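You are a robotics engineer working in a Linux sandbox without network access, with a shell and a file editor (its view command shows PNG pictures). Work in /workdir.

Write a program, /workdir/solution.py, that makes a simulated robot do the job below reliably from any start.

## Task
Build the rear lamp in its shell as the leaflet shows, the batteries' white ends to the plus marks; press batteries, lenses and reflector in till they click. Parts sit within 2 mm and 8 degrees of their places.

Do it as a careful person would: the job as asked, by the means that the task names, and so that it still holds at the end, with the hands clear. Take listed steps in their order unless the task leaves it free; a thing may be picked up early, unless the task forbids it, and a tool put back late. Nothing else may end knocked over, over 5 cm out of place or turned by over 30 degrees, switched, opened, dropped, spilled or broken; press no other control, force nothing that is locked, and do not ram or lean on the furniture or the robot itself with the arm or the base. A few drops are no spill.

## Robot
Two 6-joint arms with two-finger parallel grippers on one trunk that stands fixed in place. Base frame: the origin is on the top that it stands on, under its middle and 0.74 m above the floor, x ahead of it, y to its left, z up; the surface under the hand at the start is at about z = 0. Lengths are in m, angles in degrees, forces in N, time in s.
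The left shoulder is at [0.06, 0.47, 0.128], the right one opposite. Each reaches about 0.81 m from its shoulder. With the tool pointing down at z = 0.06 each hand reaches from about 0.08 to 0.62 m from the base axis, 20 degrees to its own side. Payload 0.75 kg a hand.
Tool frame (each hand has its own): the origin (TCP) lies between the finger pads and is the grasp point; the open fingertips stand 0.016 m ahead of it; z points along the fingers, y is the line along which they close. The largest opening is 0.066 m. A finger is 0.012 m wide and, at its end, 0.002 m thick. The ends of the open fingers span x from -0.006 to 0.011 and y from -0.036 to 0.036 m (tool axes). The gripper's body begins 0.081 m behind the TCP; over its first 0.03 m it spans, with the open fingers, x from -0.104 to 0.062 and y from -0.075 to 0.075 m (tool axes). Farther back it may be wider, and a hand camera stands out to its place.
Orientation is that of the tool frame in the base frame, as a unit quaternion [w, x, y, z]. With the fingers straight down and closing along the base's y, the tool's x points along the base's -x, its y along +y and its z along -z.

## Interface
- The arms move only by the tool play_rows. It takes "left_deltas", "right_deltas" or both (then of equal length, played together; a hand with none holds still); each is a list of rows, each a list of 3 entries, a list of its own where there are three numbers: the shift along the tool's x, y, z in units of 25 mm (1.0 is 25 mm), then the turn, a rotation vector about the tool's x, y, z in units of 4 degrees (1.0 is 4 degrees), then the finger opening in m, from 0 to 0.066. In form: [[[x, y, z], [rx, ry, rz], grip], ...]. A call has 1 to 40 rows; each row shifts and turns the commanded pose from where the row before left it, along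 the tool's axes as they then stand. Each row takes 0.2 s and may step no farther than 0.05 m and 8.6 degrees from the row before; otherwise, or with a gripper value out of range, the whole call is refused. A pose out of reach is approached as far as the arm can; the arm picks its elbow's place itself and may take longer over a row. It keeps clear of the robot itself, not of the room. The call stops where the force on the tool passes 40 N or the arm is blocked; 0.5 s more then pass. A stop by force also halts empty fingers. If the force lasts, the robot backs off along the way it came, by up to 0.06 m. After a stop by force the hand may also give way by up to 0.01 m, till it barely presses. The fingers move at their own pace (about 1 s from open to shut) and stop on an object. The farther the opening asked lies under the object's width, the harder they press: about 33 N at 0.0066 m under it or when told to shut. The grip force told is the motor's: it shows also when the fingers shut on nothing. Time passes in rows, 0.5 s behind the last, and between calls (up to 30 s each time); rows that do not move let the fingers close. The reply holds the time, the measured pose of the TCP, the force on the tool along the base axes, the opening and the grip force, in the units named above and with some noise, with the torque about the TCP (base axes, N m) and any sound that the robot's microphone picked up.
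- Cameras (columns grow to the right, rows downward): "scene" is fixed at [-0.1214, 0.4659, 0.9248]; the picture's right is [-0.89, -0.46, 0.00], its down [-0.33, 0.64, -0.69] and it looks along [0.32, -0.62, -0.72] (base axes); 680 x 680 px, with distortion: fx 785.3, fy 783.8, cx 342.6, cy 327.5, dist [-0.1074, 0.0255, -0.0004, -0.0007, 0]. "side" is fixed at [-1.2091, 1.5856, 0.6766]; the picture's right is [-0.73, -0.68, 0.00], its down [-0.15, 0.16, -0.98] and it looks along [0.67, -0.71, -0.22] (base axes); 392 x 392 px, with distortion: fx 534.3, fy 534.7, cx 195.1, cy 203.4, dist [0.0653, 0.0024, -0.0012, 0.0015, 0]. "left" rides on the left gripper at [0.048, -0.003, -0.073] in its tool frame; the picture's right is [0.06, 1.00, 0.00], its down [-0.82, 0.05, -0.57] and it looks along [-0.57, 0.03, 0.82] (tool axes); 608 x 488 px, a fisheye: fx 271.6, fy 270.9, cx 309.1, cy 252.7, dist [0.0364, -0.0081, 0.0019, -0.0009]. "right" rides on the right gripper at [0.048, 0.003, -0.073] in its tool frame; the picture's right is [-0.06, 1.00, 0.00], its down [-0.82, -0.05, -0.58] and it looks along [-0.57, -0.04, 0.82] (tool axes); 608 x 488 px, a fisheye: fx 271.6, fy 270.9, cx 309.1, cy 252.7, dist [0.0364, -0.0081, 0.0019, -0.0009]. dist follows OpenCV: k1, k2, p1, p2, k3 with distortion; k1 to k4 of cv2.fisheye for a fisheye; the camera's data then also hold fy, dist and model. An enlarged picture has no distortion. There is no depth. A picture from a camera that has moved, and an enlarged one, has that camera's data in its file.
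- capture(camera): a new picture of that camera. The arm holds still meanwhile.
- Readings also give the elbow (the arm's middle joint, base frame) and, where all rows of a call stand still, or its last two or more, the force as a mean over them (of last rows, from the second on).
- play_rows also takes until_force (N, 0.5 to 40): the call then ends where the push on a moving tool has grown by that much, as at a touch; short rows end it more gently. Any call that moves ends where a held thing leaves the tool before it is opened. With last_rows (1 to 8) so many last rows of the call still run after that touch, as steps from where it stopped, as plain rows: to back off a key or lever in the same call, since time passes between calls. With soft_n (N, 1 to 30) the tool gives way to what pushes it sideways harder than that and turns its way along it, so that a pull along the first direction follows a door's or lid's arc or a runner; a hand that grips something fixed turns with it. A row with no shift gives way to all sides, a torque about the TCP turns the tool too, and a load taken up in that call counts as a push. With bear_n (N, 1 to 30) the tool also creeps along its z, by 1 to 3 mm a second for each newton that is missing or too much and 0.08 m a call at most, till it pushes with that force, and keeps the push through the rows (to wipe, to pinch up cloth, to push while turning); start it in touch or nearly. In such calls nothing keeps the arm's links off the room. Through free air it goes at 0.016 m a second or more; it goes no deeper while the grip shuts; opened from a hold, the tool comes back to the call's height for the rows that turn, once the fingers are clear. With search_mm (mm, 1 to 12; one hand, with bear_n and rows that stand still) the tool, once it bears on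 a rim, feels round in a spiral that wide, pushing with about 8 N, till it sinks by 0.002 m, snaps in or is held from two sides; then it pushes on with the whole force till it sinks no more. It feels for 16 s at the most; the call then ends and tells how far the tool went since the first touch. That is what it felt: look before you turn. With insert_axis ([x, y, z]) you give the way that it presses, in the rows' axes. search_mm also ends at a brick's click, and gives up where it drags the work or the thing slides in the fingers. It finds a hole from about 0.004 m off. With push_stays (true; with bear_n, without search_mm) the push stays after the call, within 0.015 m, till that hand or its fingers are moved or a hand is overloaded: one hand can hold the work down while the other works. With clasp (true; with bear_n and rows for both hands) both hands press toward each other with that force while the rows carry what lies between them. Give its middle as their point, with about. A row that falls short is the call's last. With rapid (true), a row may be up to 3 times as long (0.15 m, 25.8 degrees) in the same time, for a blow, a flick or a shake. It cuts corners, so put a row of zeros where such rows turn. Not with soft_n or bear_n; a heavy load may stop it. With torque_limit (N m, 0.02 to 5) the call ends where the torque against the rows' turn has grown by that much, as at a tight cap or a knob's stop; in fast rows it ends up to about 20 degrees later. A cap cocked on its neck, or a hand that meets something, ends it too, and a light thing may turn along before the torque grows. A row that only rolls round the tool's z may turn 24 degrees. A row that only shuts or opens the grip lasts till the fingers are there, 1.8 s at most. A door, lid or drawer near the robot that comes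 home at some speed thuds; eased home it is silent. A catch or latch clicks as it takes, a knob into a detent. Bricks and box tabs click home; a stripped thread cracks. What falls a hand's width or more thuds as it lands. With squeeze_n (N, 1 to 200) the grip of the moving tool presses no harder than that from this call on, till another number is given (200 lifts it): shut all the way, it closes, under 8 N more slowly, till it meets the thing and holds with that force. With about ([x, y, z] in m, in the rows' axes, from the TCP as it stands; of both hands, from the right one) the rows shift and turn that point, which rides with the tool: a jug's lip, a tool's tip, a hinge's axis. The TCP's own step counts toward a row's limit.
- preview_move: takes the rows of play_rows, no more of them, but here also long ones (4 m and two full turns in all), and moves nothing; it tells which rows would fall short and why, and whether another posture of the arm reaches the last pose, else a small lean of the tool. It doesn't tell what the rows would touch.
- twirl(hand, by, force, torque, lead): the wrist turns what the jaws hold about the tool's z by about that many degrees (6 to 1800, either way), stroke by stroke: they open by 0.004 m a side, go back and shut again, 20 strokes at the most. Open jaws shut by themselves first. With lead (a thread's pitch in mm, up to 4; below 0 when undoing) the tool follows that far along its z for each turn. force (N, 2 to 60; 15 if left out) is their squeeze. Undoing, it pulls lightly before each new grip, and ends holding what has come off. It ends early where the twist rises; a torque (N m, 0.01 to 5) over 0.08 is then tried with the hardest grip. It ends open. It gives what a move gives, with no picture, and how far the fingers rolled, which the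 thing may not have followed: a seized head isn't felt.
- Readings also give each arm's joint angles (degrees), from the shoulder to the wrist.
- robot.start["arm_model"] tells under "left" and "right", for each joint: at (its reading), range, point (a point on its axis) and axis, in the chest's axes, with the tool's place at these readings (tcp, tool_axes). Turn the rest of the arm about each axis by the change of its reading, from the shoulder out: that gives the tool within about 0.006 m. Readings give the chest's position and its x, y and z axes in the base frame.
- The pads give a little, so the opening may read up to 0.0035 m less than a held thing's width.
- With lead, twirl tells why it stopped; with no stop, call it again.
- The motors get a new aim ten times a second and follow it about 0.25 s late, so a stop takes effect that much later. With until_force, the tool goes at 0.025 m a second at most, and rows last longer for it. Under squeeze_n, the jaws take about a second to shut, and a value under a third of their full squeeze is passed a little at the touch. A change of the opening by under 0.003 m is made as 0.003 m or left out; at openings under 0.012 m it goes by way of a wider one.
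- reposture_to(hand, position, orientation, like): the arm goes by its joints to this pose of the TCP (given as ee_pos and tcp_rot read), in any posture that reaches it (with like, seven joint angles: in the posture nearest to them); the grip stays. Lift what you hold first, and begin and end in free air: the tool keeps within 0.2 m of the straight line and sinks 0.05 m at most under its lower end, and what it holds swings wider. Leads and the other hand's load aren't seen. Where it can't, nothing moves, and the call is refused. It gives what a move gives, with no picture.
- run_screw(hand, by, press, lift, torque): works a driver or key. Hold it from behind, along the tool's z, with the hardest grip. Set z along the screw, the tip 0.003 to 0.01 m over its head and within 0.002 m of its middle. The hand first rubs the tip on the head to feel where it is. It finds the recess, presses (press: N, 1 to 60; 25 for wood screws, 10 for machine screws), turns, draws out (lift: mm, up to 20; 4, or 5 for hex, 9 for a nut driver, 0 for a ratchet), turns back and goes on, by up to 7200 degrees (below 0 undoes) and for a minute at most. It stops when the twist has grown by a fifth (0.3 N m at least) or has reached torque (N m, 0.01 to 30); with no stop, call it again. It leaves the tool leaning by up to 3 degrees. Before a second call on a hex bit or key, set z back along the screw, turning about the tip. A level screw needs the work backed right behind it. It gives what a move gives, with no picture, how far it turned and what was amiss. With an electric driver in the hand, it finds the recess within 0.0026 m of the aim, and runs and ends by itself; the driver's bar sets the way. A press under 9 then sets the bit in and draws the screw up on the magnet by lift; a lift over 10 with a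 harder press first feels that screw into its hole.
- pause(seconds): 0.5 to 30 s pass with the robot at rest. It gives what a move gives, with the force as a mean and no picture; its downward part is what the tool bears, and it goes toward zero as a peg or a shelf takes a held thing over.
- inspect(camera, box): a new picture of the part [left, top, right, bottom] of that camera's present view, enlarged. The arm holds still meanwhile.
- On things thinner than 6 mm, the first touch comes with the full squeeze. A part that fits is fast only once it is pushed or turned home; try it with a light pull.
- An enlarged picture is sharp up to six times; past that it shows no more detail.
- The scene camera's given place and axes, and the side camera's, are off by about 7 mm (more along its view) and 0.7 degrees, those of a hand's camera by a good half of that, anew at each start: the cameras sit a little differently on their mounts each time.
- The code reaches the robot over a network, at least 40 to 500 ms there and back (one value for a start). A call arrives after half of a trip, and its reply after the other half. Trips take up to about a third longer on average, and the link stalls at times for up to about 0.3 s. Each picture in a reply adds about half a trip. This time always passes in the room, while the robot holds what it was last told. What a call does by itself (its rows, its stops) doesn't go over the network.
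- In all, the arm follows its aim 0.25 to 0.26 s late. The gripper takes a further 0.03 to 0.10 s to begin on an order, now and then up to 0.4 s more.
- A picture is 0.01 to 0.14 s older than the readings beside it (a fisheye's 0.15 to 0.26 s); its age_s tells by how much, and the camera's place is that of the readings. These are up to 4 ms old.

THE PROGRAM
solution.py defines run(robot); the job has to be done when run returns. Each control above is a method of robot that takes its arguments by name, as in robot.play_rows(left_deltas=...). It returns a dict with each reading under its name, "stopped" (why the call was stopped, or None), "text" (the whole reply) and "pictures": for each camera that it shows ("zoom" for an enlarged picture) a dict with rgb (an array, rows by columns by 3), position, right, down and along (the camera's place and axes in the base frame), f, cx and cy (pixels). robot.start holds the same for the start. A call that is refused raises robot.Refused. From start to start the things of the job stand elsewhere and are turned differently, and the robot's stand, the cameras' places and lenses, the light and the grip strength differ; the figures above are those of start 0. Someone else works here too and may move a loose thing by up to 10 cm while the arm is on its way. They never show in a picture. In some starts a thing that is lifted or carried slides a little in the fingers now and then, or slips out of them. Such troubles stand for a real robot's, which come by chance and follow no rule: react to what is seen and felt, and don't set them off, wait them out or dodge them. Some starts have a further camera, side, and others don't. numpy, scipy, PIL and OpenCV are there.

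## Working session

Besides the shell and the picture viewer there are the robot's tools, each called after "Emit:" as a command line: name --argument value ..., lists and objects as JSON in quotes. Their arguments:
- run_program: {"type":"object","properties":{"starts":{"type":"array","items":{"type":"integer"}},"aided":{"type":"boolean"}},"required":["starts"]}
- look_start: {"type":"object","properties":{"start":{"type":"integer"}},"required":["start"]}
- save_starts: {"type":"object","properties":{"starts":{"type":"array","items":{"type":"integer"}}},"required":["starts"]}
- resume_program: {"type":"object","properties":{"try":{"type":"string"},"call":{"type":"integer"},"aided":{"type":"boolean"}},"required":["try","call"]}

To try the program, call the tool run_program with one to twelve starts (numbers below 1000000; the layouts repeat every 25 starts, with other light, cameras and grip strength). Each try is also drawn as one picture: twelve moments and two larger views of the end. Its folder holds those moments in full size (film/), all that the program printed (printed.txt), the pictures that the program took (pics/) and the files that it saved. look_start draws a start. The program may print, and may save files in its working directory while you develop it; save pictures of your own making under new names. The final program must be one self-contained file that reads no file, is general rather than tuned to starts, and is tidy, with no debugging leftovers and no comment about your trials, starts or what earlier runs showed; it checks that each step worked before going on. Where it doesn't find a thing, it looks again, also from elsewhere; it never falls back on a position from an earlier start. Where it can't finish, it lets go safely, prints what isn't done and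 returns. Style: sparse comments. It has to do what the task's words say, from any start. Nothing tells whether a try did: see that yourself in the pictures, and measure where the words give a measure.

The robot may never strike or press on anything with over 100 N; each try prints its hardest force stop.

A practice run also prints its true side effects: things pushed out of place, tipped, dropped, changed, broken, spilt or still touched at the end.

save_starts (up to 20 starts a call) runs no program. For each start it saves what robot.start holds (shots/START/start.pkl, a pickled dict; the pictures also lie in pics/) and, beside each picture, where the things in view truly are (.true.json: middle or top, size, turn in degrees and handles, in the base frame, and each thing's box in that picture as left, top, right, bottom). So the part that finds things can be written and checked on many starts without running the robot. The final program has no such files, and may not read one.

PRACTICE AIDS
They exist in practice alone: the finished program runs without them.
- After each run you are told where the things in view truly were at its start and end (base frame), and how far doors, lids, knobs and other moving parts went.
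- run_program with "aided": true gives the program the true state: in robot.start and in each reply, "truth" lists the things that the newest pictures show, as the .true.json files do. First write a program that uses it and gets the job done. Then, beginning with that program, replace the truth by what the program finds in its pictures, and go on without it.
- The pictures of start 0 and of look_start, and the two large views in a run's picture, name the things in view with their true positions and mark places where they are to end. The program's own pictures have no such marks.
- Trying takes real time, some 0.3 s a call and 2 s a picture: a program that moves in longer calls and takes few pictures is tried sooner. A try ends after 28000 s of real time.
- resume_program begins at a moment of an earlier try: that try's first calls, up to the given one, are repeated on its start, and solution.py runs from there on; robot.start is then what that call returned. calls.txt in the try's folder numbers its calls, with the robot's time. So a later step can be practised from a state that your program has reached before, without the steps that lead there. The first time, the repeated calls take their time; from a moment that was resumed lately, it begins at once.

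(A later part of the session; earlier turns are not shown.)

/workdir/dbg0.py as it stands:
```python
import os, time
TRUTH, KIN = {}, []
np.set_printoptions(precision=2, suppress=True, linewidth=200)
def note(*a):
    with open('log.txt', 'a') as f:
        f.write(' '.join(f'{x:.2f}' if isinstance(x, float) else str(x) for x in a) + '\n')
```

```bash
cd /workdir && cat mk.sh && wc -l src/*.py dbg0.py dbg1.py && cat src/h_job.py
```

```text
#!/bin/bash
# dev build
cd /workdir; cat src/a_geom.py dbg0.py src/[b-z]*.py dbg1.py "$@" > solution.py; python3 -c "import solution"
  122 src/a_geom.py
  196 src/b_fit.py
  208 src/c_models.py
   99 src/d_kin.py
  152 src/e_arm.py
  180 src/f_plan.py
  220 src/g_find.py
  451 src/h_job.py
    6 dbg0.py
   52 dbg1.py
 1686 total


# ---------------------------------------------------------------- the job

class Job:
    def __init__(self, robot):
        self.robot, self.arm = robot, Arm(robot)
        self.steps = leaflet()
        self.body, self.plan = self.arm.body, Planner(self.arm, self.steps)
        self.step = self.part = self.held = self.shell = self.white = None

    @property
    def left(self):
        return [step for step in self.steps if not step.sure]

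    # ---- the shell

    def overview(self, point, yaw=None):
        self.arm.opening = 66
        self.plan.gaze(point, 290, -5, yaw)
        return self.arm.look(around(point, 135) * (1, 1, 0) + point[2] * Z)

    def sweep(self, wide):
        """Views of the whole bench; a wide sweep takes in more of it, and from other sides."""
        for point in np.r_[SURVEY + (25, -35), OUTSKIRTS] if wide else SURVEY:
            try:
                yield self.overview(np.r_[point, 2], -120 if wide else None)
            except Unreachable:
                pass

    def find_shell(self):
        for view in chain(self.sweep(False), self.sweep(True)):
            guess = spot_shell(view)
            if guess is not None:
                T, score = fit(FIXTURE, view, guess, doubt((4, 4, 12, 3, 3, 3)), [self.arm.fingers()], 6000)
                note('  first', score, apart(T, guess))  #D
                if score > 0.4:
                    T = facing(view, T)
                    self.white = mat_white(view, T)
                    self.body.first_shell = pose(T[:3, 3] * (1, 1, 0) + 4 * Z, turn(Z, heading(T[:3, 0])))
                    self.body.learn(self.arm.q, inv(view.camera) @ T)
                    return
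        raise Trouble('the shell is not to be found')

    def covers(self):
        """What may hide edges in the shell."""
        parts = [(p.kind.shape, self.shell @ inv(self.body.shell) @ p.T, 0.3) for p in self.plan.fitted]
        if self.part:
            parts.append((self.part.kind.shape, self.arm.grip @ self.held, 1.0))
        return parts + [self.arm.fingers()]

    def see_shell(self, spread=2.5, tilt=0.1):
        """Measures the shell from where the camera is now."""
        view = self.arm.look(carry(self.body.shell, [(42 * x, 81 * y, 5) for x, y in CORNERS]))
        self.shell, best = self.body.shell, 0
        covers = self.covers()
        for wide in (1, 3):
            T, score = fit(FIXTURE, view, self.body.shell, wide * doubt((spread, spread, spread, tilt, tilt, 0.4 * spread)), covers, 3000)
            if self.plan.fixed:
                T, score = fit(SHELL, view, T, doubt((0.6, 0.6, 0, 0, 0, 0.4)), covers, 600)
            note('  shell', score, untwist(inv(self.body.shell) @ T))  #D
            if score > best:
                self.shell, best = T, score
            if best > 0.55:
                break
        if best < (0.38 if self.plan.fitted else 0.5):
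            raise Trouble('the shell is not to be seen')
        return view

    def calibrate(self):
        """Learns the arm's true geometry from views of the shell, and where the fingers are in the picture."""
        arm, body = self.arm, self.body
        for yaw, pitch in (0, 10), (0, -15), (-60, 20), (-100, 0), (50, 25), (90, -15), (140, 10), (190, 0):
            try:
                self.plan.gaze(body.shell[:3, 3], 170, pitch, yaw)
                view = self.see_shell(*((7, 2.8) if len(body.views) < 4 else (3, 1.2)))
                body.learn(arm.q, inv(view.camera) @ self.shell)
            except Trouble:
                continue
        if len(body.views) < 5:
            raise Trouble('the shell is not to be measured')
        self.plan.fixed = [Box(body.shell, (x - a, y - b, 0), (x + a, y + b, top), 2) for x, y, a, b, top in STANDS]
        for place in (-110, 0, 90), (0, -140, 110), (0, 140, 110):
            self.plan.go(pose(carry(body.shell, place), hand_down(0)))
            view = arm.look(around(arm.grip[:3, 3] - 15 * arm.grip[:3, 2], 45))
            T, score = fit(finger_edges(arm.width), view, arm.grip, doubt((4, 4, 4, 0.5, 0.5, 0.5)), tries=4000)
            note('fingers', score, untwist(inv(arm.grip) @ T))  #D
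            if score > 0.5:
                body.fingers = inv(view.camera) @ T
                return
        raise Trouble('the fingers are not to be seen')

    # ---- loose parts

    def scan(self, view, kind, thorough):
        """For each spot in a view where such a part may lie: its strength and the ways that it may lie."""
        shell = self.body.shell
        sheet = Sheet(view, shell[2, 3] - 2 + kind.level, self.white)
        for part in self.plan.fitted:
            sheet.blank(carry(part.T, part.kind.corners))
        if not thorough:
            sheet.blank(carry(shell, list(product((-30, 30), (-69, 69), (0, RIM)))))
        return [(spot[0], recognise(view, kind, spot, shell[2, 3] - 2, [self.arm.fingers()], thorough))
                for spot in spots(sheet, kind, thorough) if spot[1][0] < self.plan.back - 20 * kind.long]

    def survey(self, missing=None):
        """Looks over the bench for the parts that are left, and thoroughly for a missing kind."""
        found = []
        for view in self.sweep(missing is not None):
            for kind in {step.kind for step in self.steps if not step.placed}:
                found += [Part(kind, ways[0].T, strength * ways[0].merit) for strength, ways in self.scan(view, kind, kind is missing)]
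        self.plan.loose = sift(found)
        for p in self.plan.loose: note('  saw', p.kind.name, p.middle, p.merit)  #D

    def close_up(self, part, yaw=None):
        self.arm.opening = 66
        self.plan.gaze(part.middle, 160 if part.kind.long else 135, 0 if yaw is None else 10, yaw)
        return self.arm.look(around(part.middle, max(part.high.max() + 8, 25)))

    def examine(self, guess, thorough):
        """Looks closely for a part, from more sides while it is unclear if and how it lies there."""
        kind, view = guess.kind, self.close_up(guess)
        found = [ways for strength, ways in self.scan(view, kind, thorough)
                 if strength > 0.25 and norm((ways[0].middle - guess.middle)[:2]) < 20]
        ways, yaw = max(found, key=lambda ways: ways[0].merit, default=[])[:3], heading(-self.arm.grip[:3, 0])
        for way in ways:
            way.merit = -oddness(kind, way.T)
        for more in 60, -60, 130, -130, None:
            for way in ways:
                way.T, score = polish(kind, view, way.T, [self.arm.fingers()])
                way.merit += score - 0.47
            ways = by_merit(ways)
            note('  ways', [(round(float(w.merit), 2), w.T[:3, 2].round(1).tolist()) for w in ways[:3]])  #D
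            ways = [way for way in ways if way.merit > max(ways[0].merit, 0) - 0.11]
            if not ways or len(ways) == 1 and ways[0].merit > 0.11 or more is None:
                break
            view = self.close_up(ways[0], yaw + more)
        return Part(kind, ways[0].T) if ways and ways[0].merit > 0 else None

    def find(self, kind):
        plan = self.plan
        for search in range(4):
            if search:
                self.survey(kind if search > 1 else None)
            for guess in by_merit(p for p in plan.loose if p.kind is kind and (p.merit > 0.2 or search > 1)):
                plan.loose.remove(guess)
                part = self.examine(guess, search > 1 or kind is not CUP)
                if part:
                    plan.loose = [p for p in plan.loose if part.distance(p.middle) > 2] + [part]
                    return part
        raise Lost(f'the {kind.name} is not to be found')

    # ---- handling

    def see_held(self, covers=()):
        """Measures how the part sits in the fingers."""
        kind, grip = self.part.kind, self.arm.grip
        view = self.arm.look(carry(grip @ self.held, kind.middle + 1.3 * (kind.corners - kind.middle)))
        least, best = 0.35, None
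        for wide in (1, 3, 8):
            spread = (1.2 * wide, 0.3, 1.2 * wide, 0.7, 2.5 * wide, 0.7)
            T, score = fit(kind.shape, view, grip @ self.held, doubt(spread, inv(self.held)), [self.arm.fingers(), *covers], 1500 * wide)
            note('  held', score, apart(inv(grip) @ T, self.held))  #D
            if score > least:
                least, best = score + 0.04, T
        if best is None:
            raise Trouble(f'the {kind.name} is not to be seen in the fingers')
        self.held = inv(grip) @ best

    def descend(self, G, slack):
        """Brings the open fingers down round a part."""
        arm = self.arm
        arm.follow(arm.line(shifted(G, 11 * Z)), 6)
        arm.settle(shifted(G, 10 * Z), 1.2)
        arm.follow(arm.line(shifted(G, 0.8 * Z)), 3)
        for _ in range(6):
            miss = apart(G, arm.grip)
            note('  at', miss, arm.force)  #D
            if abs(miss[:3] * (1, 1, 1.3)).max() < 1 or arm.force[2] > 8:
                break
            arm.nudge(G)
        if arm.grip[2, 3] - G[2, 3] > slack:
            for tip in carry(arm.grip, finger_corners(arm.width, 0).mean(1)):
                self.plan.fixed.append(Box(pose(tip), (-2, -2, -6), (2, 2, 0), 3))
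            raise Trouble('something is in the way of the fingers')

    def take(self, part, hold, gap):
        arm, kind = self.arm, part.kind
        arm.opening, arm.clicked = kind.width + 14, False
        self.plan.go(self.plan.above(part.T @ hold, 28))
        view = arm.look(carry(part.T, kind.middle + 1.2 * (kind.corners - kind.middle)) + around(0 * Z, 6))
        T, score = fit(kind.shape, view, part.T, lying_doubt(kind, part.T, 2, 2, 2), [arm.fingers()], 3000)
        note('  over', score, apart(T, part.T))  #D
        if score < 0.4:
            raise Trouble(f'the {kind.name} has gone')
        part.T, arm.opening = T, kind.width + gap
        self.descend(T @ hold, min(kind.hold[1], 3) + 0.1)
        arm.open(0)
        note('  width', arm.width, arm.reply['right_finger_force'], apart(T @ hold, arm.grip))  #D
        if not -4 < arm.width - kind.width < 1.5:
            raise Trouble(f'the fingers missed the {kind.name}')
        self.plan.loose = [p for p in self.plan.loose if p is not part]
        self.part, self.held = part, inv(arm.grip) @ T
        self.held = pose(R=swing(self.held[:3, :3] @ hold[:3, 1], Y)) @ self.held
        self.held[1, 3] = 0
        arm.follow(arm.line(self.plan.above(arm.grip, 25)), 8)
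        self.see_held()

    def lower(self, goal, end, push):
        """Leads the grip down to that height over the goal, pushing no harder than that. Gives the height reached."""
        arm, patience = self.arm, 3 if push < 10 else 0
        for _ in range(30):
            off, firm = apart(arm.grip, goal)[:3], arm.force[2] > push
            note('    low', off[2], apart(arm.grip, goal)[[0, 1, 3, 4, 5]], arm.force)  #D
            patience -= firm
            if off[2] < end + 0.4 or patience < 0 or arm.clicked:
                break
            spared = np.clip(0.4 * off[:2], -0.25, 0.25)
            arm.nudge(shifted(goal, (*spared, off[2] if firm else max(off[2] - 2.5, end - 1))), 1.0)
        return off[2]

    def let_go(self):
        arm, kind = self.arm, self.part.kind
        arm.relax()
        self.part = None
        arm.open(kind.width + kind.gap)
        out = arm.grip @ pose(-7 * Z)
        arm.follow(arm.line(out), 3)
        arm.opening += 8
        arm.follow(arm.line(shifted(out, 16 * Z)), 6)

    def laying(self, T):
        """The grip that lays the held part at T, or as flat there as the hand can lean."""
        kind, middle = self.part.kind, carry(T, self.part.kind.middle)
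        upright = rotvec(swing((T @ inv(self.held))[:3, 2], -Z))
        for share in np.linspace(0, 1, 9):
            leaning = pose(middle, turn(upright, share)) @ pose(-middle) @ T
            G = shifted(leaning, Z * (kind.bottom(T) - kind.bottom(leaning))) @ inv(self.held)
            if angle(G[:3, 2], -Z) < 56 and self.plan.clearance(G) > 3 and self.body.reach(G)[1] > 0:
                return G
        raise Unreachable(f'the {kind.name} cannot be laid down')

    def put_down(self, T):
        part, self.step.placed = self.part, False
        self.doubt_inside(4)
        self.plan.go(self.plan.above(self.laying(T), 14))
        with suppress(Trouble):
            self.see_held()
        self.lower(self.laying(T), -1, 7)
        part.T, part.merit = self.arm.grip @ self.held, 2
        self.plan.loose.append(part)
        self.let_go()

    def restage(self, part, goal, direct, gap):
        """Lays a part down where and how it can be taken for its goal, if that beats the direct way."""
        shell, room = self.body.shell, norm(part.high - part.low) / 2 + 12
        places = [spot for side in ((-70, 0, 0), (0, -130, 0), (30, 130, 0))
                  for spot in free_spots(self.overview(carry(shell, side)), shell, self.white, min(room, 45))]
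        before, after, hold, T = self.plan.best_stage(part, goal, places)
        note('  restage', before, after, np.array(places).round().tolist())  #D
        if before + 1.5 < direct and after + 0.5 < direct:
            self.take(part, hold, gap)
            self.put_down(T)
            return True
        if np.isinf(direct):
            raise Trouble(f'the {part.kind.name} is out of reach')

    def recover(self):
        """Frees the hand after a step went wrong. What it still holds goes back to where it lay."""
        arm = self.arm
        for last in False, False, True:
            with suppress(Trouble):
                arm.relax()
                if self.part and arm.width > self.part.kind.width - 6 and not arm.clicked and not last:
                    arm.follow(arm.line(self.plan.above(arm.grip, max(50 - arm.grip[2, 3], 1))), 4)
                    self.put_down(self.part.T)
                    return
                self.part = None
                arm.open(arm.width + 4)
                arm.follow(arm.line(self.plan.above(arm.grip, max(40 - arm.grip[2, 3], 5))), 6)
                return

    # ---- fitting

    def engaged(self, seat):
        """Whether the held part is on its way in, not caught on a rim and turned in the fingers."""
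        kind = self.part.kind
        self.see_held([(SHELL, self.shell, 0.2)])
        off = carry(self.arm.grip @ self.held, kind.corners) - carry(self.shell @ seat, kind.corners)
        note('  engaged', np.ptp(off, axis=0), off.mean(0))  #D
        return np.ptp(off, axis=0).max() < 3.4 or kind.long and off[:, 2].max() < kind.entry - 3

    def line_up(self, seat):
        """Brings the held part square over its seat, above all else. Gives the grip that seats it."""
        arm, kind = self.arm, self.part.kind
        for _ in range(4):
            self.see_shell()
            self.see_held()
            goal = self.shell @ seat @ inv(self.held)
            if np.isinf(self.plan.costs(goal)[1]):
                raise Trouble(f'the {kind.name} has turned in the fingers')
            off = apart(arm.grip, goal)
            if norm(off[:2]) < 2.5 and norm(off[3:]) < 3 and off[2] < kind.hover - 3:
                break
            if norm(off[:2]) > 3.5 or norm(off[3:]) > 4:
                arm.settle(shifted(goal, kind.hover * Z), 2.5, 3)
            self.lower(goal, kind.hover - 6, 7)
        return goal

    def insert(self, seat):
        arm, kind = self.arm, self.part.kind
        self.plan.go(shifted(self.body.shell @ seat, (kind.hover + 2) * Z) @ inv(self.held))
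        for bias in (0, 0), (0, 0), (-0.6, 0), (0, -0.8), (0.6, 0), (0, 0.8):
            goal = shifted(self.line_up(seat), (*bias, 0))
            for again in kind is not LENS, kind is not LENS, False:
                if self.lower(goal, kind.entry + 1, 7) > kind.entry + 2 or norm(apart(arm.grip, goal)[:2]) < 1.1 or not again:
                    break
                arm.follow(arm.line(shifted(goal, (kind.entry + 10) * Z)), 4)
            height = self.lower(goal, max(kind.release, 1), 7)
            if arm.clicked or height < max(kind.entry - 3.5, kind.release + 0.5) and self.engaged(seat):
                break
            arm.relax()
            arm.follow(arm.line(shifted(goal, kind.hover * Z)), 4)
        else:
            raise Trouble(f'the {kind.name} does not go in')
        goal = shifted(arm.grip, -Z * apart(arm.grip, goal)[2])
        self.lower(goal, *((-4, 28) if kind.release < 0 else (kind.release, 6.9)))
        self.let_go()

    def see_fitted(self, kind, seat, yaw=0):
        """The part at or near its seat, or None."""
        self.arm.opening = 66
        self.plan.gaze(carry(self.body.shell, seat[:3, 3]), 150, 15, yaw)
        view = self.see_shell()
        if not kind.long:
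            view = self.arm.look(around(carry(self.shell @ seat, kind.middle), kind.high.max() + 8))
        least, best = 0.45, None
        for wide in (1, 4):
            doubts = lying_doubt(kind, self.shell @ seat, 1.2 * wide, (1 if kind.long else 3) * wide, 2 * wide)
            T, score = fit(kind.shape, view, self.shell @ seat, doubts, self.covers() + [(SHELL, self.shell, 0.2)], 1500 * wide)
            note('  fitted', score, apart(inv(self.shell) @ T, seat), kind.name)  #D
            if score > least:
                least, best = score + 0.06, Part(kind, self.body.shell @ inv(self.shell) @ T, score)
        return best

    def seated(self, part, seat, height):
        """Whether a part lies square over its seat, and no higher than that."""
        if part is None:
            return False
        T, kind = inv(self.body.shell) @ part.T, part.kind
        off = carry(T, kind.middle) - carry(seat, kind.middle)
        askew = angle(T[:3, 2], seat[:3, 2]) if kind.round else norm(apart(T, seat)[3:] * (0.6 if kind is BOARD else 1))
        return norm(off[:2]) < 1.8 and off[2] < height and askew < (4 if kind.long else 9)

    def press(self, part, push):
        arm, (opening, yaw) = self.arm, part.kind.press
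        top = carry(part.T, part.kind.corners)[:, 2].max()
        G = pose((*part.middle[:2], top), self.body.shell[:3, :3] @ hand_down(yaw))
        arm.opening = opening
        self.plan.go(shifted(G, 14 * Z))
        self.lower(G, -10, push)
        arm.relax()
        arm.follow(arm.line(shifted(arm.grip, 15 * Z)), 5)

    def doubt_inside(self, count):
        """Has the first parts checked again, as long as the lens does not hide them."""
        if not any(step.placed and step.kind is LENS for step in self.steps):
            for step in self.steps[:count]:
                step.sure = False

    def bring(self, step, part):
        """Takes a part and sets it in its seat, or else lays it down where that can be done."""
        kind, goal = step.kind, self.body.shell @ step.seat
        cost, hold, spin = self.plan.best_hold(part, goal, kind.lean)
        note(kind.name, part.middle, 'cost', cost, 'tilt', hold is not None and angle((part.T @ hold)[:3, 2], -Z))  #D
        in_shell = (abs(carry(inv(self.body.shell), part.middle)[:2]) < (30, 69)).all()
        gap = kind.gap + 1 if in_shell else 7
        if in_shell and kind.press:
            cost = np.inf
        if cost > (5.5 if step.tries > 9 else 7) and self.restage(part, goal, cost, gap):
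            step.tries -= 1
            return
        self.take(part, hold, gap)
        try:
            self.insert(step.seat @ spin)
        finally:
            step.placed = True
            self.doubt_inside(4 if in_shell or step is self.steps[5] else kind in (CUP, BUTTON))

    def secure(self, step):
        """Checks the part in its seat and presses it till it clicks. One that sits wrongly is taken out again."""
        arm, kind, seat = self.arm, step.kind, step.seat
        step.placed, pushes = False, [28, 34]
        try:
            for yaw in 0, 70, -70:
                part = self.see_fitted(kind, seat, yaw)
                while kind.press and pushes and not arm.clicked and self.seated(part, seat, 5):
                    self.press(part, pushes.pop(0))
                    part = self.see_fitted(kind, seat, yaw)
                step.sure = arm.clicked if kind.press else self.seated(part, seat, 2)
                if step.sure or not pushes:
                    break
        finally:
            step.placed = True
        if not step.sure:
            note('TROUBLE', kind.name, 'did not seat')  #D
            step.placed, step.tries = False, step.tries - 1
            if part:
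                self.bring(step, part)
        elif kind is BOARD:
            for later, (_, seat) in zip(self.steps[1:], ON_BOARD):
                later.seat = pose((*carry(inv(self.body.shell) @ part.T, seat[:3, 3])[:2], later.seat[2, 3]))

    def build(self):
        park_left(self.robot)
        self.find_shell()
        self.calibrate()
        self.survey()
        while self.left:
            step = self.step = self.left[0]
            if step.tries < 1:
                raise Trouble(f'the {step.kind.name} cannot be fitted')
            try:
                if step.placed:
                    self.secure(step)
                else:
                    self.bring(step, self.find(step.kind))
            except Lost:
                raise
            except Trouble as trouble:
                note('TROUBLE', trouble)  #D
                print(f'Trying again: {trouble}.')
                step.tries -= 1
                self.recover()

    def withdraw(self):
        self.arm.opening = 66
        self.plan.go(pose(np.r_[MIDDLE - (0, 120), 200], hand_down(0)))


def run(robot):
    job = Job(robot)
    try:
        job.build()
        print('The rear lamp is built.')
    except (Trouble, robot.Refused) as trouble:
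        print(f'Stopped: {trouble}. Not fitted: {", ".join(step.kind.name for step in job.left)}.')
        job.recover()
    with suppress(Trouble):
        job.withdraw()
    finish(job)  #D
```

```bash
cd /workdir && cat src/a_geom.py src/c_models.py src/e_arm.py
```

```text
"""Builds the rear lamp with the right arm, guided by its hand camera. Lengths are in mm."""
import re
from contextlib import suppress
from dataclasses import dataclass
from itertools import chain, product

import cv2
import numpy as np
from scipy import ndimage
from scipy.optimize import least_squares
from scipy.spatial import ConvexHull
from scipy.spatial.transform import Rotation

X, Y, Z = np.eye(3)
norm = np.linalg.norm

READY = np.array([0.0, -5, 95, 0, 90, 0])
PLAY = np.array([0.12, 0.72, 0.32, 0.14, 0.12, 0.15])
SAG = np.array([0, 0.8, -0.2, -0.4, 0.1, 0])
FINE = np.array([0.04, 0.05, 0.05, 0.08, 0.08, 0.15])

FINGERTIPS = (3.8, 0, 16)
FINGER_TIP = np.array([(5.15, -0.1, 0), (-5.15, -0.1, 0), (-5.15, 1.5, 0), (5.15, 1.5, 0)])
FINGER_TAPER = np.array([(0.22, 0.075, -1), (-0.36, 0.095, -1), (-0.36, 0.36, -1), (0.21, 0.42, -1)])
CAMERA = np.array([44.0, 0, -88.5])
BULK = np.array([(x, y * side, z) for x, y, z in ((62, 21, -97), (50, 21, -85), (70, 21, -125), (15, 75, -97), (-15, 75, -97),
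                                                  (-60, 21, -120), (-108, 21, -127), (-129, 21, -166), (0, 40, -215))
                 for side in (-1, 1)], float)
TRAVEL, FOLDED = 60.0, 130.0
MIDDLE = np.array([290.0, -210])
SURVEY = MIDDLE + [(0, 0), (0, 190), (-150, 150), (-150, -30), (-40, -190), (140, -200), (140, 0), (130, 190)]
OUTSKIRTS = MIDDLE + [(40, -320), (-190, 60), (-70, 310), (90, 300)]

RIM, FLOOR, POCKET, LED = 10.0, 2.3, 13.75, 22.0
CORNERS = ((1, 1), (-1, 1), (-1, -1), (1, -1))
PITCHES = np.arange(-180, 180, 5)


# ---------------------------------------------------------------- poses

def unit(v):
    return v / (norm(v, axis=-1, keepdims=True) + 1e-12)


def ramp(value, low, high):
    return np.clip((value - low) / (high - low), 0, 1)


def turn(axis, degrees):
    return Rotation.from_rotvec(np.radians(degrees) * np.asarray(axis, float)).as_matrix()


def rotvec(R):
    return np.degrees(Rotation.from_matrix(R).as_rotvec())


def rigid(R):
    return Rotation.from_matrix(R).as_matrix()


def pose(p=(0, 0, 0), R=np.eye(3)):
    T = np.eye(4)
    T[:3, :3], T[:3, 3] = R, p
    return T


def inv(T):
    return pose(-T[:3, :3].T @ T[:3, 3], T[:3, :3].T)


def carry(T, points):
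    points = np.asarray(points, float)
    if T.ndim > 2:
        return points @ T[..., :3, :3].swapaxes(-1, -2) + T[..., None, :3, 3]
    return points @ T[:3, :3].T + T[:3, 3]


def twist(d):
    return pose(d[:3], turn(d[3:], 1))


def untwist(T):
    return np.r_[T[:3, 3], rotvec(T[:3, :3])]


def apart(A, B):
    """The shift and the turn, in the outer frame's axes, that take B to A."""
    return np.concatenate([A[..., :3, 3] - B[..., :3, 3], rotvec(A[..., :3, :3] @ B[..., :3, :3].swapaxes(-1, -2))], -1)


def shifted(T, d):
    return pose(d) @ T


def camera_pose(picture):
    return pose(1000 * np.array(picture['position']), rigid(np.array([picture[k] for k in ('right', 'down', 'along')]).T))


def around(point, radius):
    return point + radius * np.array([(x, y, z) for x, y in CORNERS for z in (-0.5, 0.5)])


def hand_down(yaw, pitch=0.0):
    """Fingers down; a positive pitch lowers the hand camera, a negative one the bracket opposite."""
    return turn(Z, yaw) @ np.diag([-1.0, 1, -1]) @ turn(Y, -pitch)


def heading(v):
    return np.degrees(np.arctan2(v[1], v[0]))


def angle(a, b):
    return np.degrees(np.arccos(np.clip(unit(a) @ unit(b), -1, 1)))


def swing(a, b):
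    """The least rotation that takes direction a to direction b."""
    return turn(unit(np.cross(a, b)), angle(a, b))


def wrap(degrees):
    return (degrees + 180) % 360 - 180


# ---------------------------------------------------------------- the shell, the fingers and the parts

def shell_shape(fixture):
    """The shell, and with that weight the fixture that it has some play in. The origin is on the mat under its middle."""
    s = Shape(2.5)
    for i in (-1, 1):
        s.line((i * 29, -64, RIM), (i * 29, 64, RIM))
        s.line((-25, i * 68, RIM), (25, i * 68, RIM))
        s.line((i * 29, -45, 0), (i * 29, 45, 0))
        s.line((-12, i * 68, 0), (12, i * 68, 0))
        s.rect(i * 1.6, i * 25.9, -55, 55, RIM)
        s.rect(i * 1.6, i * 25.9, -55, 55, FLOOR, 0.3)
        s.rect(-19.8, 19.8, i * 58.2, i * 65, RIM)
        s.block(i * 25.9, i * 29, -66, 66, 0, RIM)
        s.block(-27, 27, i * 65, i * 68, 0, RIM)
        s.block(-29, 29, i * 55, i * 58.2, 0, RIM)
        for j in (-1, 1):
            s.circle((i * 25, j * 64, RIM), 4, 1, heading((i, j)) - 45, 90)
            corners = np.array([(29, 45, 0), (41, 45, 0), (41, 80, 0), (12, 80, 0), (12, 68.5, 0)]) * (i, j, 1)
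            for a, b in zip(corners, corners[1:]):
                s.line(a + 6 * Z, b + 6 * Z, fixture)
                s.line(a, b, fixture / 2)
            for a in corners:
                s.line(a, a + 6 * Z, fixture / 2)
            s.block(i * 29, i * 41, j * 45, j * 80, 0, 6)
            s.block(i * 12, i * 41, j * 68.5, j * 80, 0, 6)
    for y, half in ((-48.7, 1.5), (0, 1.8), (48.7, 1.5)):
        s.box(-POCKET - 4.1, -POCKET + 4.1, y - half, y + half, FLOOR, 14, 1, 0, 0)
    s.block(-1.6, 1.6, -55, 55, 0, RIM)
    s.block(-29, 29, -66, 66, 0, FLOOR)
    for y in (-38, 44):
        s.circle((POCKET, y, 6), 3.3, 0.5)
    return s


def finger_corners(opening, back):
    """Both fingers' cross sections that far behind their tips, in the grip's frame."""
    corners = FINGER_TIP + FINGER_TAPER * back + (0, opening / 2, 0)
    return np.array([corners, corners * (1, -1, 1)])


def finger_edges(opening):
    s = Shape(1.5)
    for k in (-1, 1):
        a, b, back, outer, front = (np.array([(5.15, -0.09, 0), (-5.15, -0.2, -0.47), (-19.4, 3.83, -40),
                                              (5.25, 3.32, -3.54), (12.76, 19.45, -40)]) + (0, opening / 2, 0)) * (1, k, 1)
        for ends in ((a, b), (b, back), (outer, front)):
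            s.line(*ends)
    return s


def finger_solids(opening):
    s = Shape(1)
    for tip, root in zip(finger_corners(opening, 0), finger_corners(opening, 70)):
        s.hull(np.r_[tip, root])
    return s


def board_shape():
    s = Shape(1.5)
    s.box(-49, 49, -8.5, 8.5, 0, 1.6, 1, 0, 0.5)
    s.box(-5.9, 5.9, -5.9, 5.9, 1.6, 8.5, 2, 1, 1)
    s.box(34, 39, -5, 5, 1.6, 2.7, 1.5, 0, 0.3)
    s.box(-47.5, -41.9, -5, 5, 1.6, 3.4, 1.5, 0, 0.5)
    s.cylinder(0, 0, 2.25, 8.5, 11.6)
    for z in (8.5, 11.6):
        s.circle((0, 0, z), 2.25, 0.7)
    for x in (-LED, LED):
        s.cylinder(x, 0, 2.47, 1.6, 6.35)
        s.circle((x, 0, 1.6), 2.47)
        s.domes.append((np.array([x, 0, 6.35]), 2.47))
    for x in (-38, 44):
        s.circle((x, 0, 1.6), 1.86, 1.5)
    return s


def cup_shape():
    s = Shape(0.8)
    s.rods.append((0 * Z, 10 * Z, 7.8, 0.5))
    for z, r, weight in ((10, 7.8, 1), (10, 6.94, 1), (0, 7.8, 0.35), (2.2, 2.75, 1.8), (0, 2.75, 0.3)):
        s.circle((0, 0, z), r, weight)
    wall = np.array([(2.9, 0, 0), (7.8, 0, 0), (7.8, 0, 10), (7.25, 0, 10), (2.9, 0, 2.2)])
    for a in range(0, 360, 30):
        s.hull(np.r_[wall @ turn(Z, a), wall @ turn(Z, a + 31)])
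    return s


def button_shape():
    s = Shape(0.8)
    s.cylinder(0, 0, 5.8, 0, 10.5)
    for z, r in ((0, 2.4), (0, 5.8), (10.5, 5.8), (12, 4.6)):
        s.circle((0, 0, z), r)
    return s


def battery_shape():
    """z points to the white end."""
    s = Shape(1.0)
    s.cylinder(0, 0, 5.15, -22.1, 20.9)
    for z in (-22.1, 11.1, 20.9):
        s.circle((0, 0, z), 5.15, 2)
    return s


def prism(step, levels, ends=1.0):
    """A chamfered box; each level gives half its length and width, its height and its weight."""
    s = Shape(step)
    rings = np.array([[(i * x, j * y, z) for i, j in CORNERS] for x, y, z, _ in levels])
    for ring, level in zip(rings, levels):
        for k in range(4):
            s.line(ring[k - 1], ring[k], level[3] * (1 if k % 2 else ends))
    s.hull(rings.reshape(-1, 3))
    return s, rings


def lens_shape():
    s, _ = prism(2, ((54.6, 11.8, 0, 0.5), (54.3, 11.57, 20.6, 1), (52.9, 10.15, 22, 0.3)), 2)
    s.circle((0, 0, 22), 6.5, 2)
    return s


def reflector_shape():
    return prism(2, ((54.5, 11.75, 0, 0.5), (54.15, 11.45, 20.4, 1), (52.5, 9.85, 22, 0.4)), 2)[0]


def side_lens_shape():
    """The narrower chamfer is the lead-in at the foot."""
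    s, rings = prism(1.2, ((18.73, 2.27, -11, 1), (19.65, 3.2, -9.8, 1), (19.65, 3.2, 9.53, 1), (18.45, 1.98, 11, 1)))
    for a, b in zip(rings[:-1].reshape(-1, 3), rings[1:].reshape(-1, 3)):
        s.line(a, b)
    return s


@dataclass(eq=False)
class Kind:
    """A kind of part: its looks, how it lies, how it is held and how it goes in."""
    name: str
    shape: Shape
    size: tuple           # half its length and width, its lowest and highest z
    colour: str           # None for a mirror
    patch: tuple          # half sizes of its coloured patch from above
    fold: int             # the turn about z after which it is the same
    rests: tuple          # directions that may point up as it lies, the usual one first
    width: float          # between the fingers
    spins: range          # turns of the hand about z that can take it
    hold: tuple           # the height on z that the fingers aim at, and how far their tips go past it
    lean: float           # how far the hand may lean when it puts the part in
    entry: float          # how far above its seat it begins to engage
    hover: float = 21     # how far above its seat it is clear of all the other parts
    release: float = 0    # how far above its seat it is let go; below zero the fingers push it home
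    press: tuple = None   # for a part that clicks: finger opening and turn to press on its top
    gap: float = 4.5      # how far the fingers can open in the shell
    slides: tuple = (0,)  # other places along z to take it

    def __post_init__(self):
        x, y, low, high = self.size
        self.low, self.high = np.array([-x, -y, low]), np.array([x, y, high])
        self.middle, self.round, self.long = (self.low + self.high) / 2, self.fold < 90, x > 40
        self.corners = np.array(list(product(*zip(self.low, self.high))))
        self.level = 0.8 * np.ptp(self.corners @ self.rests[0])
        self.spins = np.array(self.spins)
        self.holds = np.array([[pose((self.hold[0] + slide) * Z, hand_down(spin, pitch)) @ pose(self.hold[1] * Z)
                                for slide in self.slides for pitch in PITCHES] for spin in self.spins])
        self.off_centre = np.repeat(np.abs(self.slides), len(PITCHES))

    def bottom(self, T):
        if self.round:
            return carry(T, [self.low[2] * Z, self.high[2] * Z])[:, 2].min() - self.high[0] * norm(T[:2, 2])
        return carry(T, self.corners)[:, 2].min()


ANY = range(0, 360, 15)
BOARD = Kind('circuit board', board_shape(), (49, 8.5, 0, 9), 'green', (49, 8), 360, (Z,), 11.8, (0, 90, 180, 270), (6, 2), 20, 7)
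CUP = Kind('mirror cup', cup_shape(), (7.8, 7.8, 0, 10), None, (7, 7), 15, (Z, X, -Z), 15.6, ANY, (6.8, 3), 50, 7.5)
BUTTON = Kind('button', button_shape(), (5.8, 5.8, 0, 12), 'yellow', (5, 5), 15, (Z, X, -Z), 11.6, ANY, (7.5, 3), 50, 4.5)
BATTERY = Kind('battery', battery_shape(), (5.2, 5.2, -22, 22), 'green', (16, 5), 15, (X,), 10.3, ANY, (0, 2.5), 20, 8,
               release=-2, press=(16, 0), slides=(0, -8, 8))
LENS = Kind('lamp lens', lens_shape(), (54.5, 11.8, 0, 22), 'red', (54, 12), 180, (Z,), 23.6, (0, 180), (17, 5), 20, 8,
            hover=31, release=-2, press=(50, 0))
REFLECTOR = Kind('reflector', reflector_shape(), (54.5, 11.8, 0, 22), 'red', (54, 12), 180, (Z,), 23.6, (0, 180), (18.5, 3), 20, 9,
                 hover=31, release=3, press=(50, 0), gap=2.4)
SIDE = Kind('side lens', side_lens_shape(), (19.6, 3.2, -11, 11), 'orange', (19, 11), 180, (Y, Z, -Z), 39.3, (90, 270), (4.3, 2.5), 50, 8.5,
            hover=31, release=1.5, press=(14, 90))
KINDS = LENS, REFLECTOR, BOARD, SIDE, BATTERY, BUTTON, CUP
SHELL, FIXTURE = shell_shape(0), shell_shape(1)
STANDS = ([(-19.5, y, 15, 2, 6) for y in (119, 131, 169, 181)] + [(-107.5, y, 12, 3, 8) for y in (101, 156.3)]
          + [(x, y, 10, 2.5, 8) for x in (-68, -112) for y in (-129.5, -159.5)])

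BOARD_SEAT = pose((POCKET, 0, 7.6), turn(Z, 90))
ON_BOARD = [(CUP, pose((-LED, 0, 1.6))), (CUP, pose((LED, 0, 1.6))), (BUTTON, pose((0, 0, 8.5)))]


@dataclass(eq=False)
class Step:
    kind: Kind
    seat: np.ndarray      # in the shell's frame
    placed: bool = False  # a part has been left there
    sure: bool = False    # and has been seen or heard to sit right
    tries: int = 10


def leaflet():
    return [Step(BOARD, BOARD_SEAT), *(Step(kind, BOARD_SEAT @ seat) for kind, seat in ON_BOARD),
            *(Step(BATTERY, pose((-POCKET, side * 24.5, 11.5), turn(X, 90))) for side in (-1, 1)),
            Step(LENS, pose((POCKET, 0, 2.7), turn(Z, 90))), Step(REFLECTOR, pose((-POCKET, 0, 2.7), turn(Z, 90))),
            *(Step(SIDE, pose((0, side * 61.6, 13.6))) for side in (-1, 1))]


# ---------------------------------------------------------------- moving

class Trouble(Exception):
    """A step did not work."""


class Unreachable(Trouble):
    """The arm cannot get there."""


class Lost(Trouble):
    """A part is nowhere to be seen."""


def rows_along(tools, opening):
    steps = [untwist(inv(a) @ b) for a, b in zip(tools, tools[1:])]
    return [[(d[:3] / 25).tolist(), (d[3:] / 4).tolist(), opening / 1000] for d in steps]


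class Arm:
    """The right arm. Poses are those of the grip, the point between the fingertips."""

    def __init__(self, robot):
        self.robot, self.chain = robot, Chain(robot.start, 'right')
        self.clicked = False
        self.read(robot.start)
        self.aim, self.opening = self.q - SAG, 66.0
        self.lens = robot.start['pictures']['right']
        self.body = Body(self.chain, inv(self.tool) @ camera_pose(self.lens))

    def read(self, reply):
        w, x, y, z = reply['right_tcp_rot']
        self.tool = pose(1000 * np.array(reply['right_ee_pos']), Rotation.from_quat([x, y, z, w]).as_matrix())
        q = np.array(reply['right_joint angles'])[self.chain.used]
        T = self.chain.forward(q)
        J = self.chain.jacobian(q, T[:3, 3])
        self.q = q + np.linalg.solve(J.T @ J + 2 * np.eye(6), J.T @ apart(self.tool, T))
        self.width, self.stopped = 1000 * reply['right_width'], reply.get('stopped')
        self.force = np.array(reply['right_wrist_force'])
        for sound in re.findall(r'\b(?:snap|pop)\b', reply.get('text', '')):
            self.clicked = sound == 'snap'
        if 'out of reach' in reply.get('text', ''):
            self.stopped = self.stopped or 'a row fell short'
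        self.reply = reply  #D
        odd = [l for l in reply.get('text', '').split('\n') if not l.startswith(('time_s', 'left_', 'right_', 'right joints', 'chest', 'stops so far'))]  #D
        if any(odd) or self.stopped: note('   REPLY', odd, self.stopped)  #D

    @property
    def grip(self):
        return self.body.grip(self.q)

    def play(self, aims, idle=5.0):
        """Commands these postures, one a row. Up to the idle force, the joints are within their play of the aim."""
        before, aims = self.q, np.r_[[self.aim], aims]
        rows = rows_along(self.chain.forward(np.r_[aims, [aims[-1]] * 2]), self.opening)
        for first in range(0, len(rows), 40):
            self.read(self.robot.play_rows(right_deltas=rows[first:first + 40]))
            if self.stopped:
                self.aim = self.q - SAG
                raise Trouble(f'the arm stopped: {self.stopped}')
        self.aim = aims[-1]
        KIN.append(np.r_[self.q, self.aim, self.force, self.reply['right_ft_torque'], idle > 5])  #D
        if abs(self.force).max() < idle:
            way, slack = np.sign(aims[-1] - aims[-2]), self.aim + SAG - self.q
            slack += 0.5 * (way * PLAY - slack) * (way * (self.q - before) > 0.1)
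            self.aim = self.q - SAG + np.clip(slack, -PLAY - 0.2, PLAY + 0.2)

    def follow(self, postures, stride=25.0):
        """Moves through these postures in rows of at most that stride."""
        path = np.r_[[self.q], postures]
        aims = [self.aim]
        for a, b in zip(path, path[1:]):
            slack = np.clip(aims[-1] + SAG - a + 6 * (b - a), -PLAY, PLAY)
            aims += [a - SAG + slack, b - SAG + slack]
        aims = np.array(aims)
        tools = self.chain.forward(aims)
        steps = apart(tools[1:], tools[:-1])
        rows = np.maximum(norm(steps[:, :3], axis=1) / stride, norm(steps[:, 3:], axis=1) / min(6.5, stride))
        marks = np.r_[0, np.cumsum(rows + 1e-6)]
        at = np.linspace(0, marks[-1], int(np.ceil(marks[-1])) + 1)[1:]
        self.play(np.array([np.interp(at, marks, joint) for joint in aims.T]).T, 5 + stride)

    def line(self, G, q=None):
        """The postures along the straight way to G."""
        q = self.q if q is None else q
        start = self.body.grip(q)
        d = apart(G, start)
        count = int(max(norm(d[:3]) / 6, norm(d[3:]) / 5)) + 1
        postures = []
        for share in np.arange(1, count + 1) / count:
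            q, reached = self.body.solve(pose(start[:3, 3] + share * d[:3], turn(d[3:], share) @ start[:3, :3]), q)
            if not reached:
                raise Unreachable('out of reach')
            postures.append(q)
        return postures

    def nudge(self, G, stride=2.0):
        """One short move toward G, which first takes up the joints' play."""
        step, slack = self.line(G)[-1] - self.q, self.aim + SAG - self.q
        way = np.sign(step) * (abs(step) > FINE)
        taut = self.aim + way * np.maximum(0.9 * PLAY - way * slack, 0)
        count = int(np.clip(norm(apart(G, self.grip)[:3]) / stride + 1, 1, 38))
        self.play(taut + np.outer(np.arange(count + 1) / count, 0.85 * abs(way) * step))

    def settle(self, G, within=0.6, rounds=6):
        """Brings the grip to G; height counts for less than the other directions."""
        for _ in range(rounds):
            miss = apart(G, self.grip)
            if norm(miss * (1, 1, 0.5, 0.6, 0.6, 0.8)) < within:
                return
            self.nudge(G)

    def relax(self):
        """Takes the load off the joints."""
        self.play(np.linspace(self.aim, self.q - SAG, 4)[1:], 0)

    def open(self, opening):
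        self.opening = float(np.clip(opening, 0, 66))
        self.play([self.aim], 0)

    def look(self, points):
        """An enlarged picture of the hand camera that holds these points."""
        camera = self.body.camera(self.q)
        seen = carry(inv(camera), points)
        seen = np.clip(seen[:, :2] / np.maximum(seen[:, 2:], 1), -1.3, 1.3)
        want = (seen.min(0) + seen.max(0)) / 2 + np.array([[-0.5], [0.5]]) * max(np.ptp(seen, axis=0).max(), 0.38)
        box = np.arctan(want)
        for _ in range(30):
            corners = np.array([(x, y) for x in box[:, 0] for y in box[:, 1]])
            r = norm(corners, axis=1, keepdims=True) + 1e-9
            corners *= np.tan(np.minimum(r, 1.3)) / r
            box += 0.4 * (np.arctan(want) - np.arctan([corners.min(0), corners.max(0)]))
        box = np.clip(box * self.lens['f'] + (self.lens['cx'], self.lens['cy']), 0, self.lens['rgb'].shape[1::-1])
        reply = self.robot.inspect(camera='right', box=np.rint(box).astype(int).ravel().tolist())
        TRUTH.update(now=reply.get('truth'), keys=list(reply))  #D
        return View(reply['pictures']['zoom'], camera)

    def fingers(self):
        """The fingers, as something that hides edges."""
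        return finger_solids(self.width), self.grip, 1.0


def park_left(robot):
    """Takes the left hand out of the work space."""
    w, x, y, z = robot.start['left_tcp_rot']
    R, here = Rotation.from_quat([x, y, z, w]).as_matrix(), 1000 * np.array(robot.start['left_ee_pos'])
    if here[1] < 350:
        there = np.array([min(here[0], 320), 420, max(here[2], 230)])
        tools = [pose(p, R) for p in np.linspace(here, there, int(norm(there - here) / 25) + 2)]
        robot.play_rows(left_deltas=rows_along(tools, 66))
```

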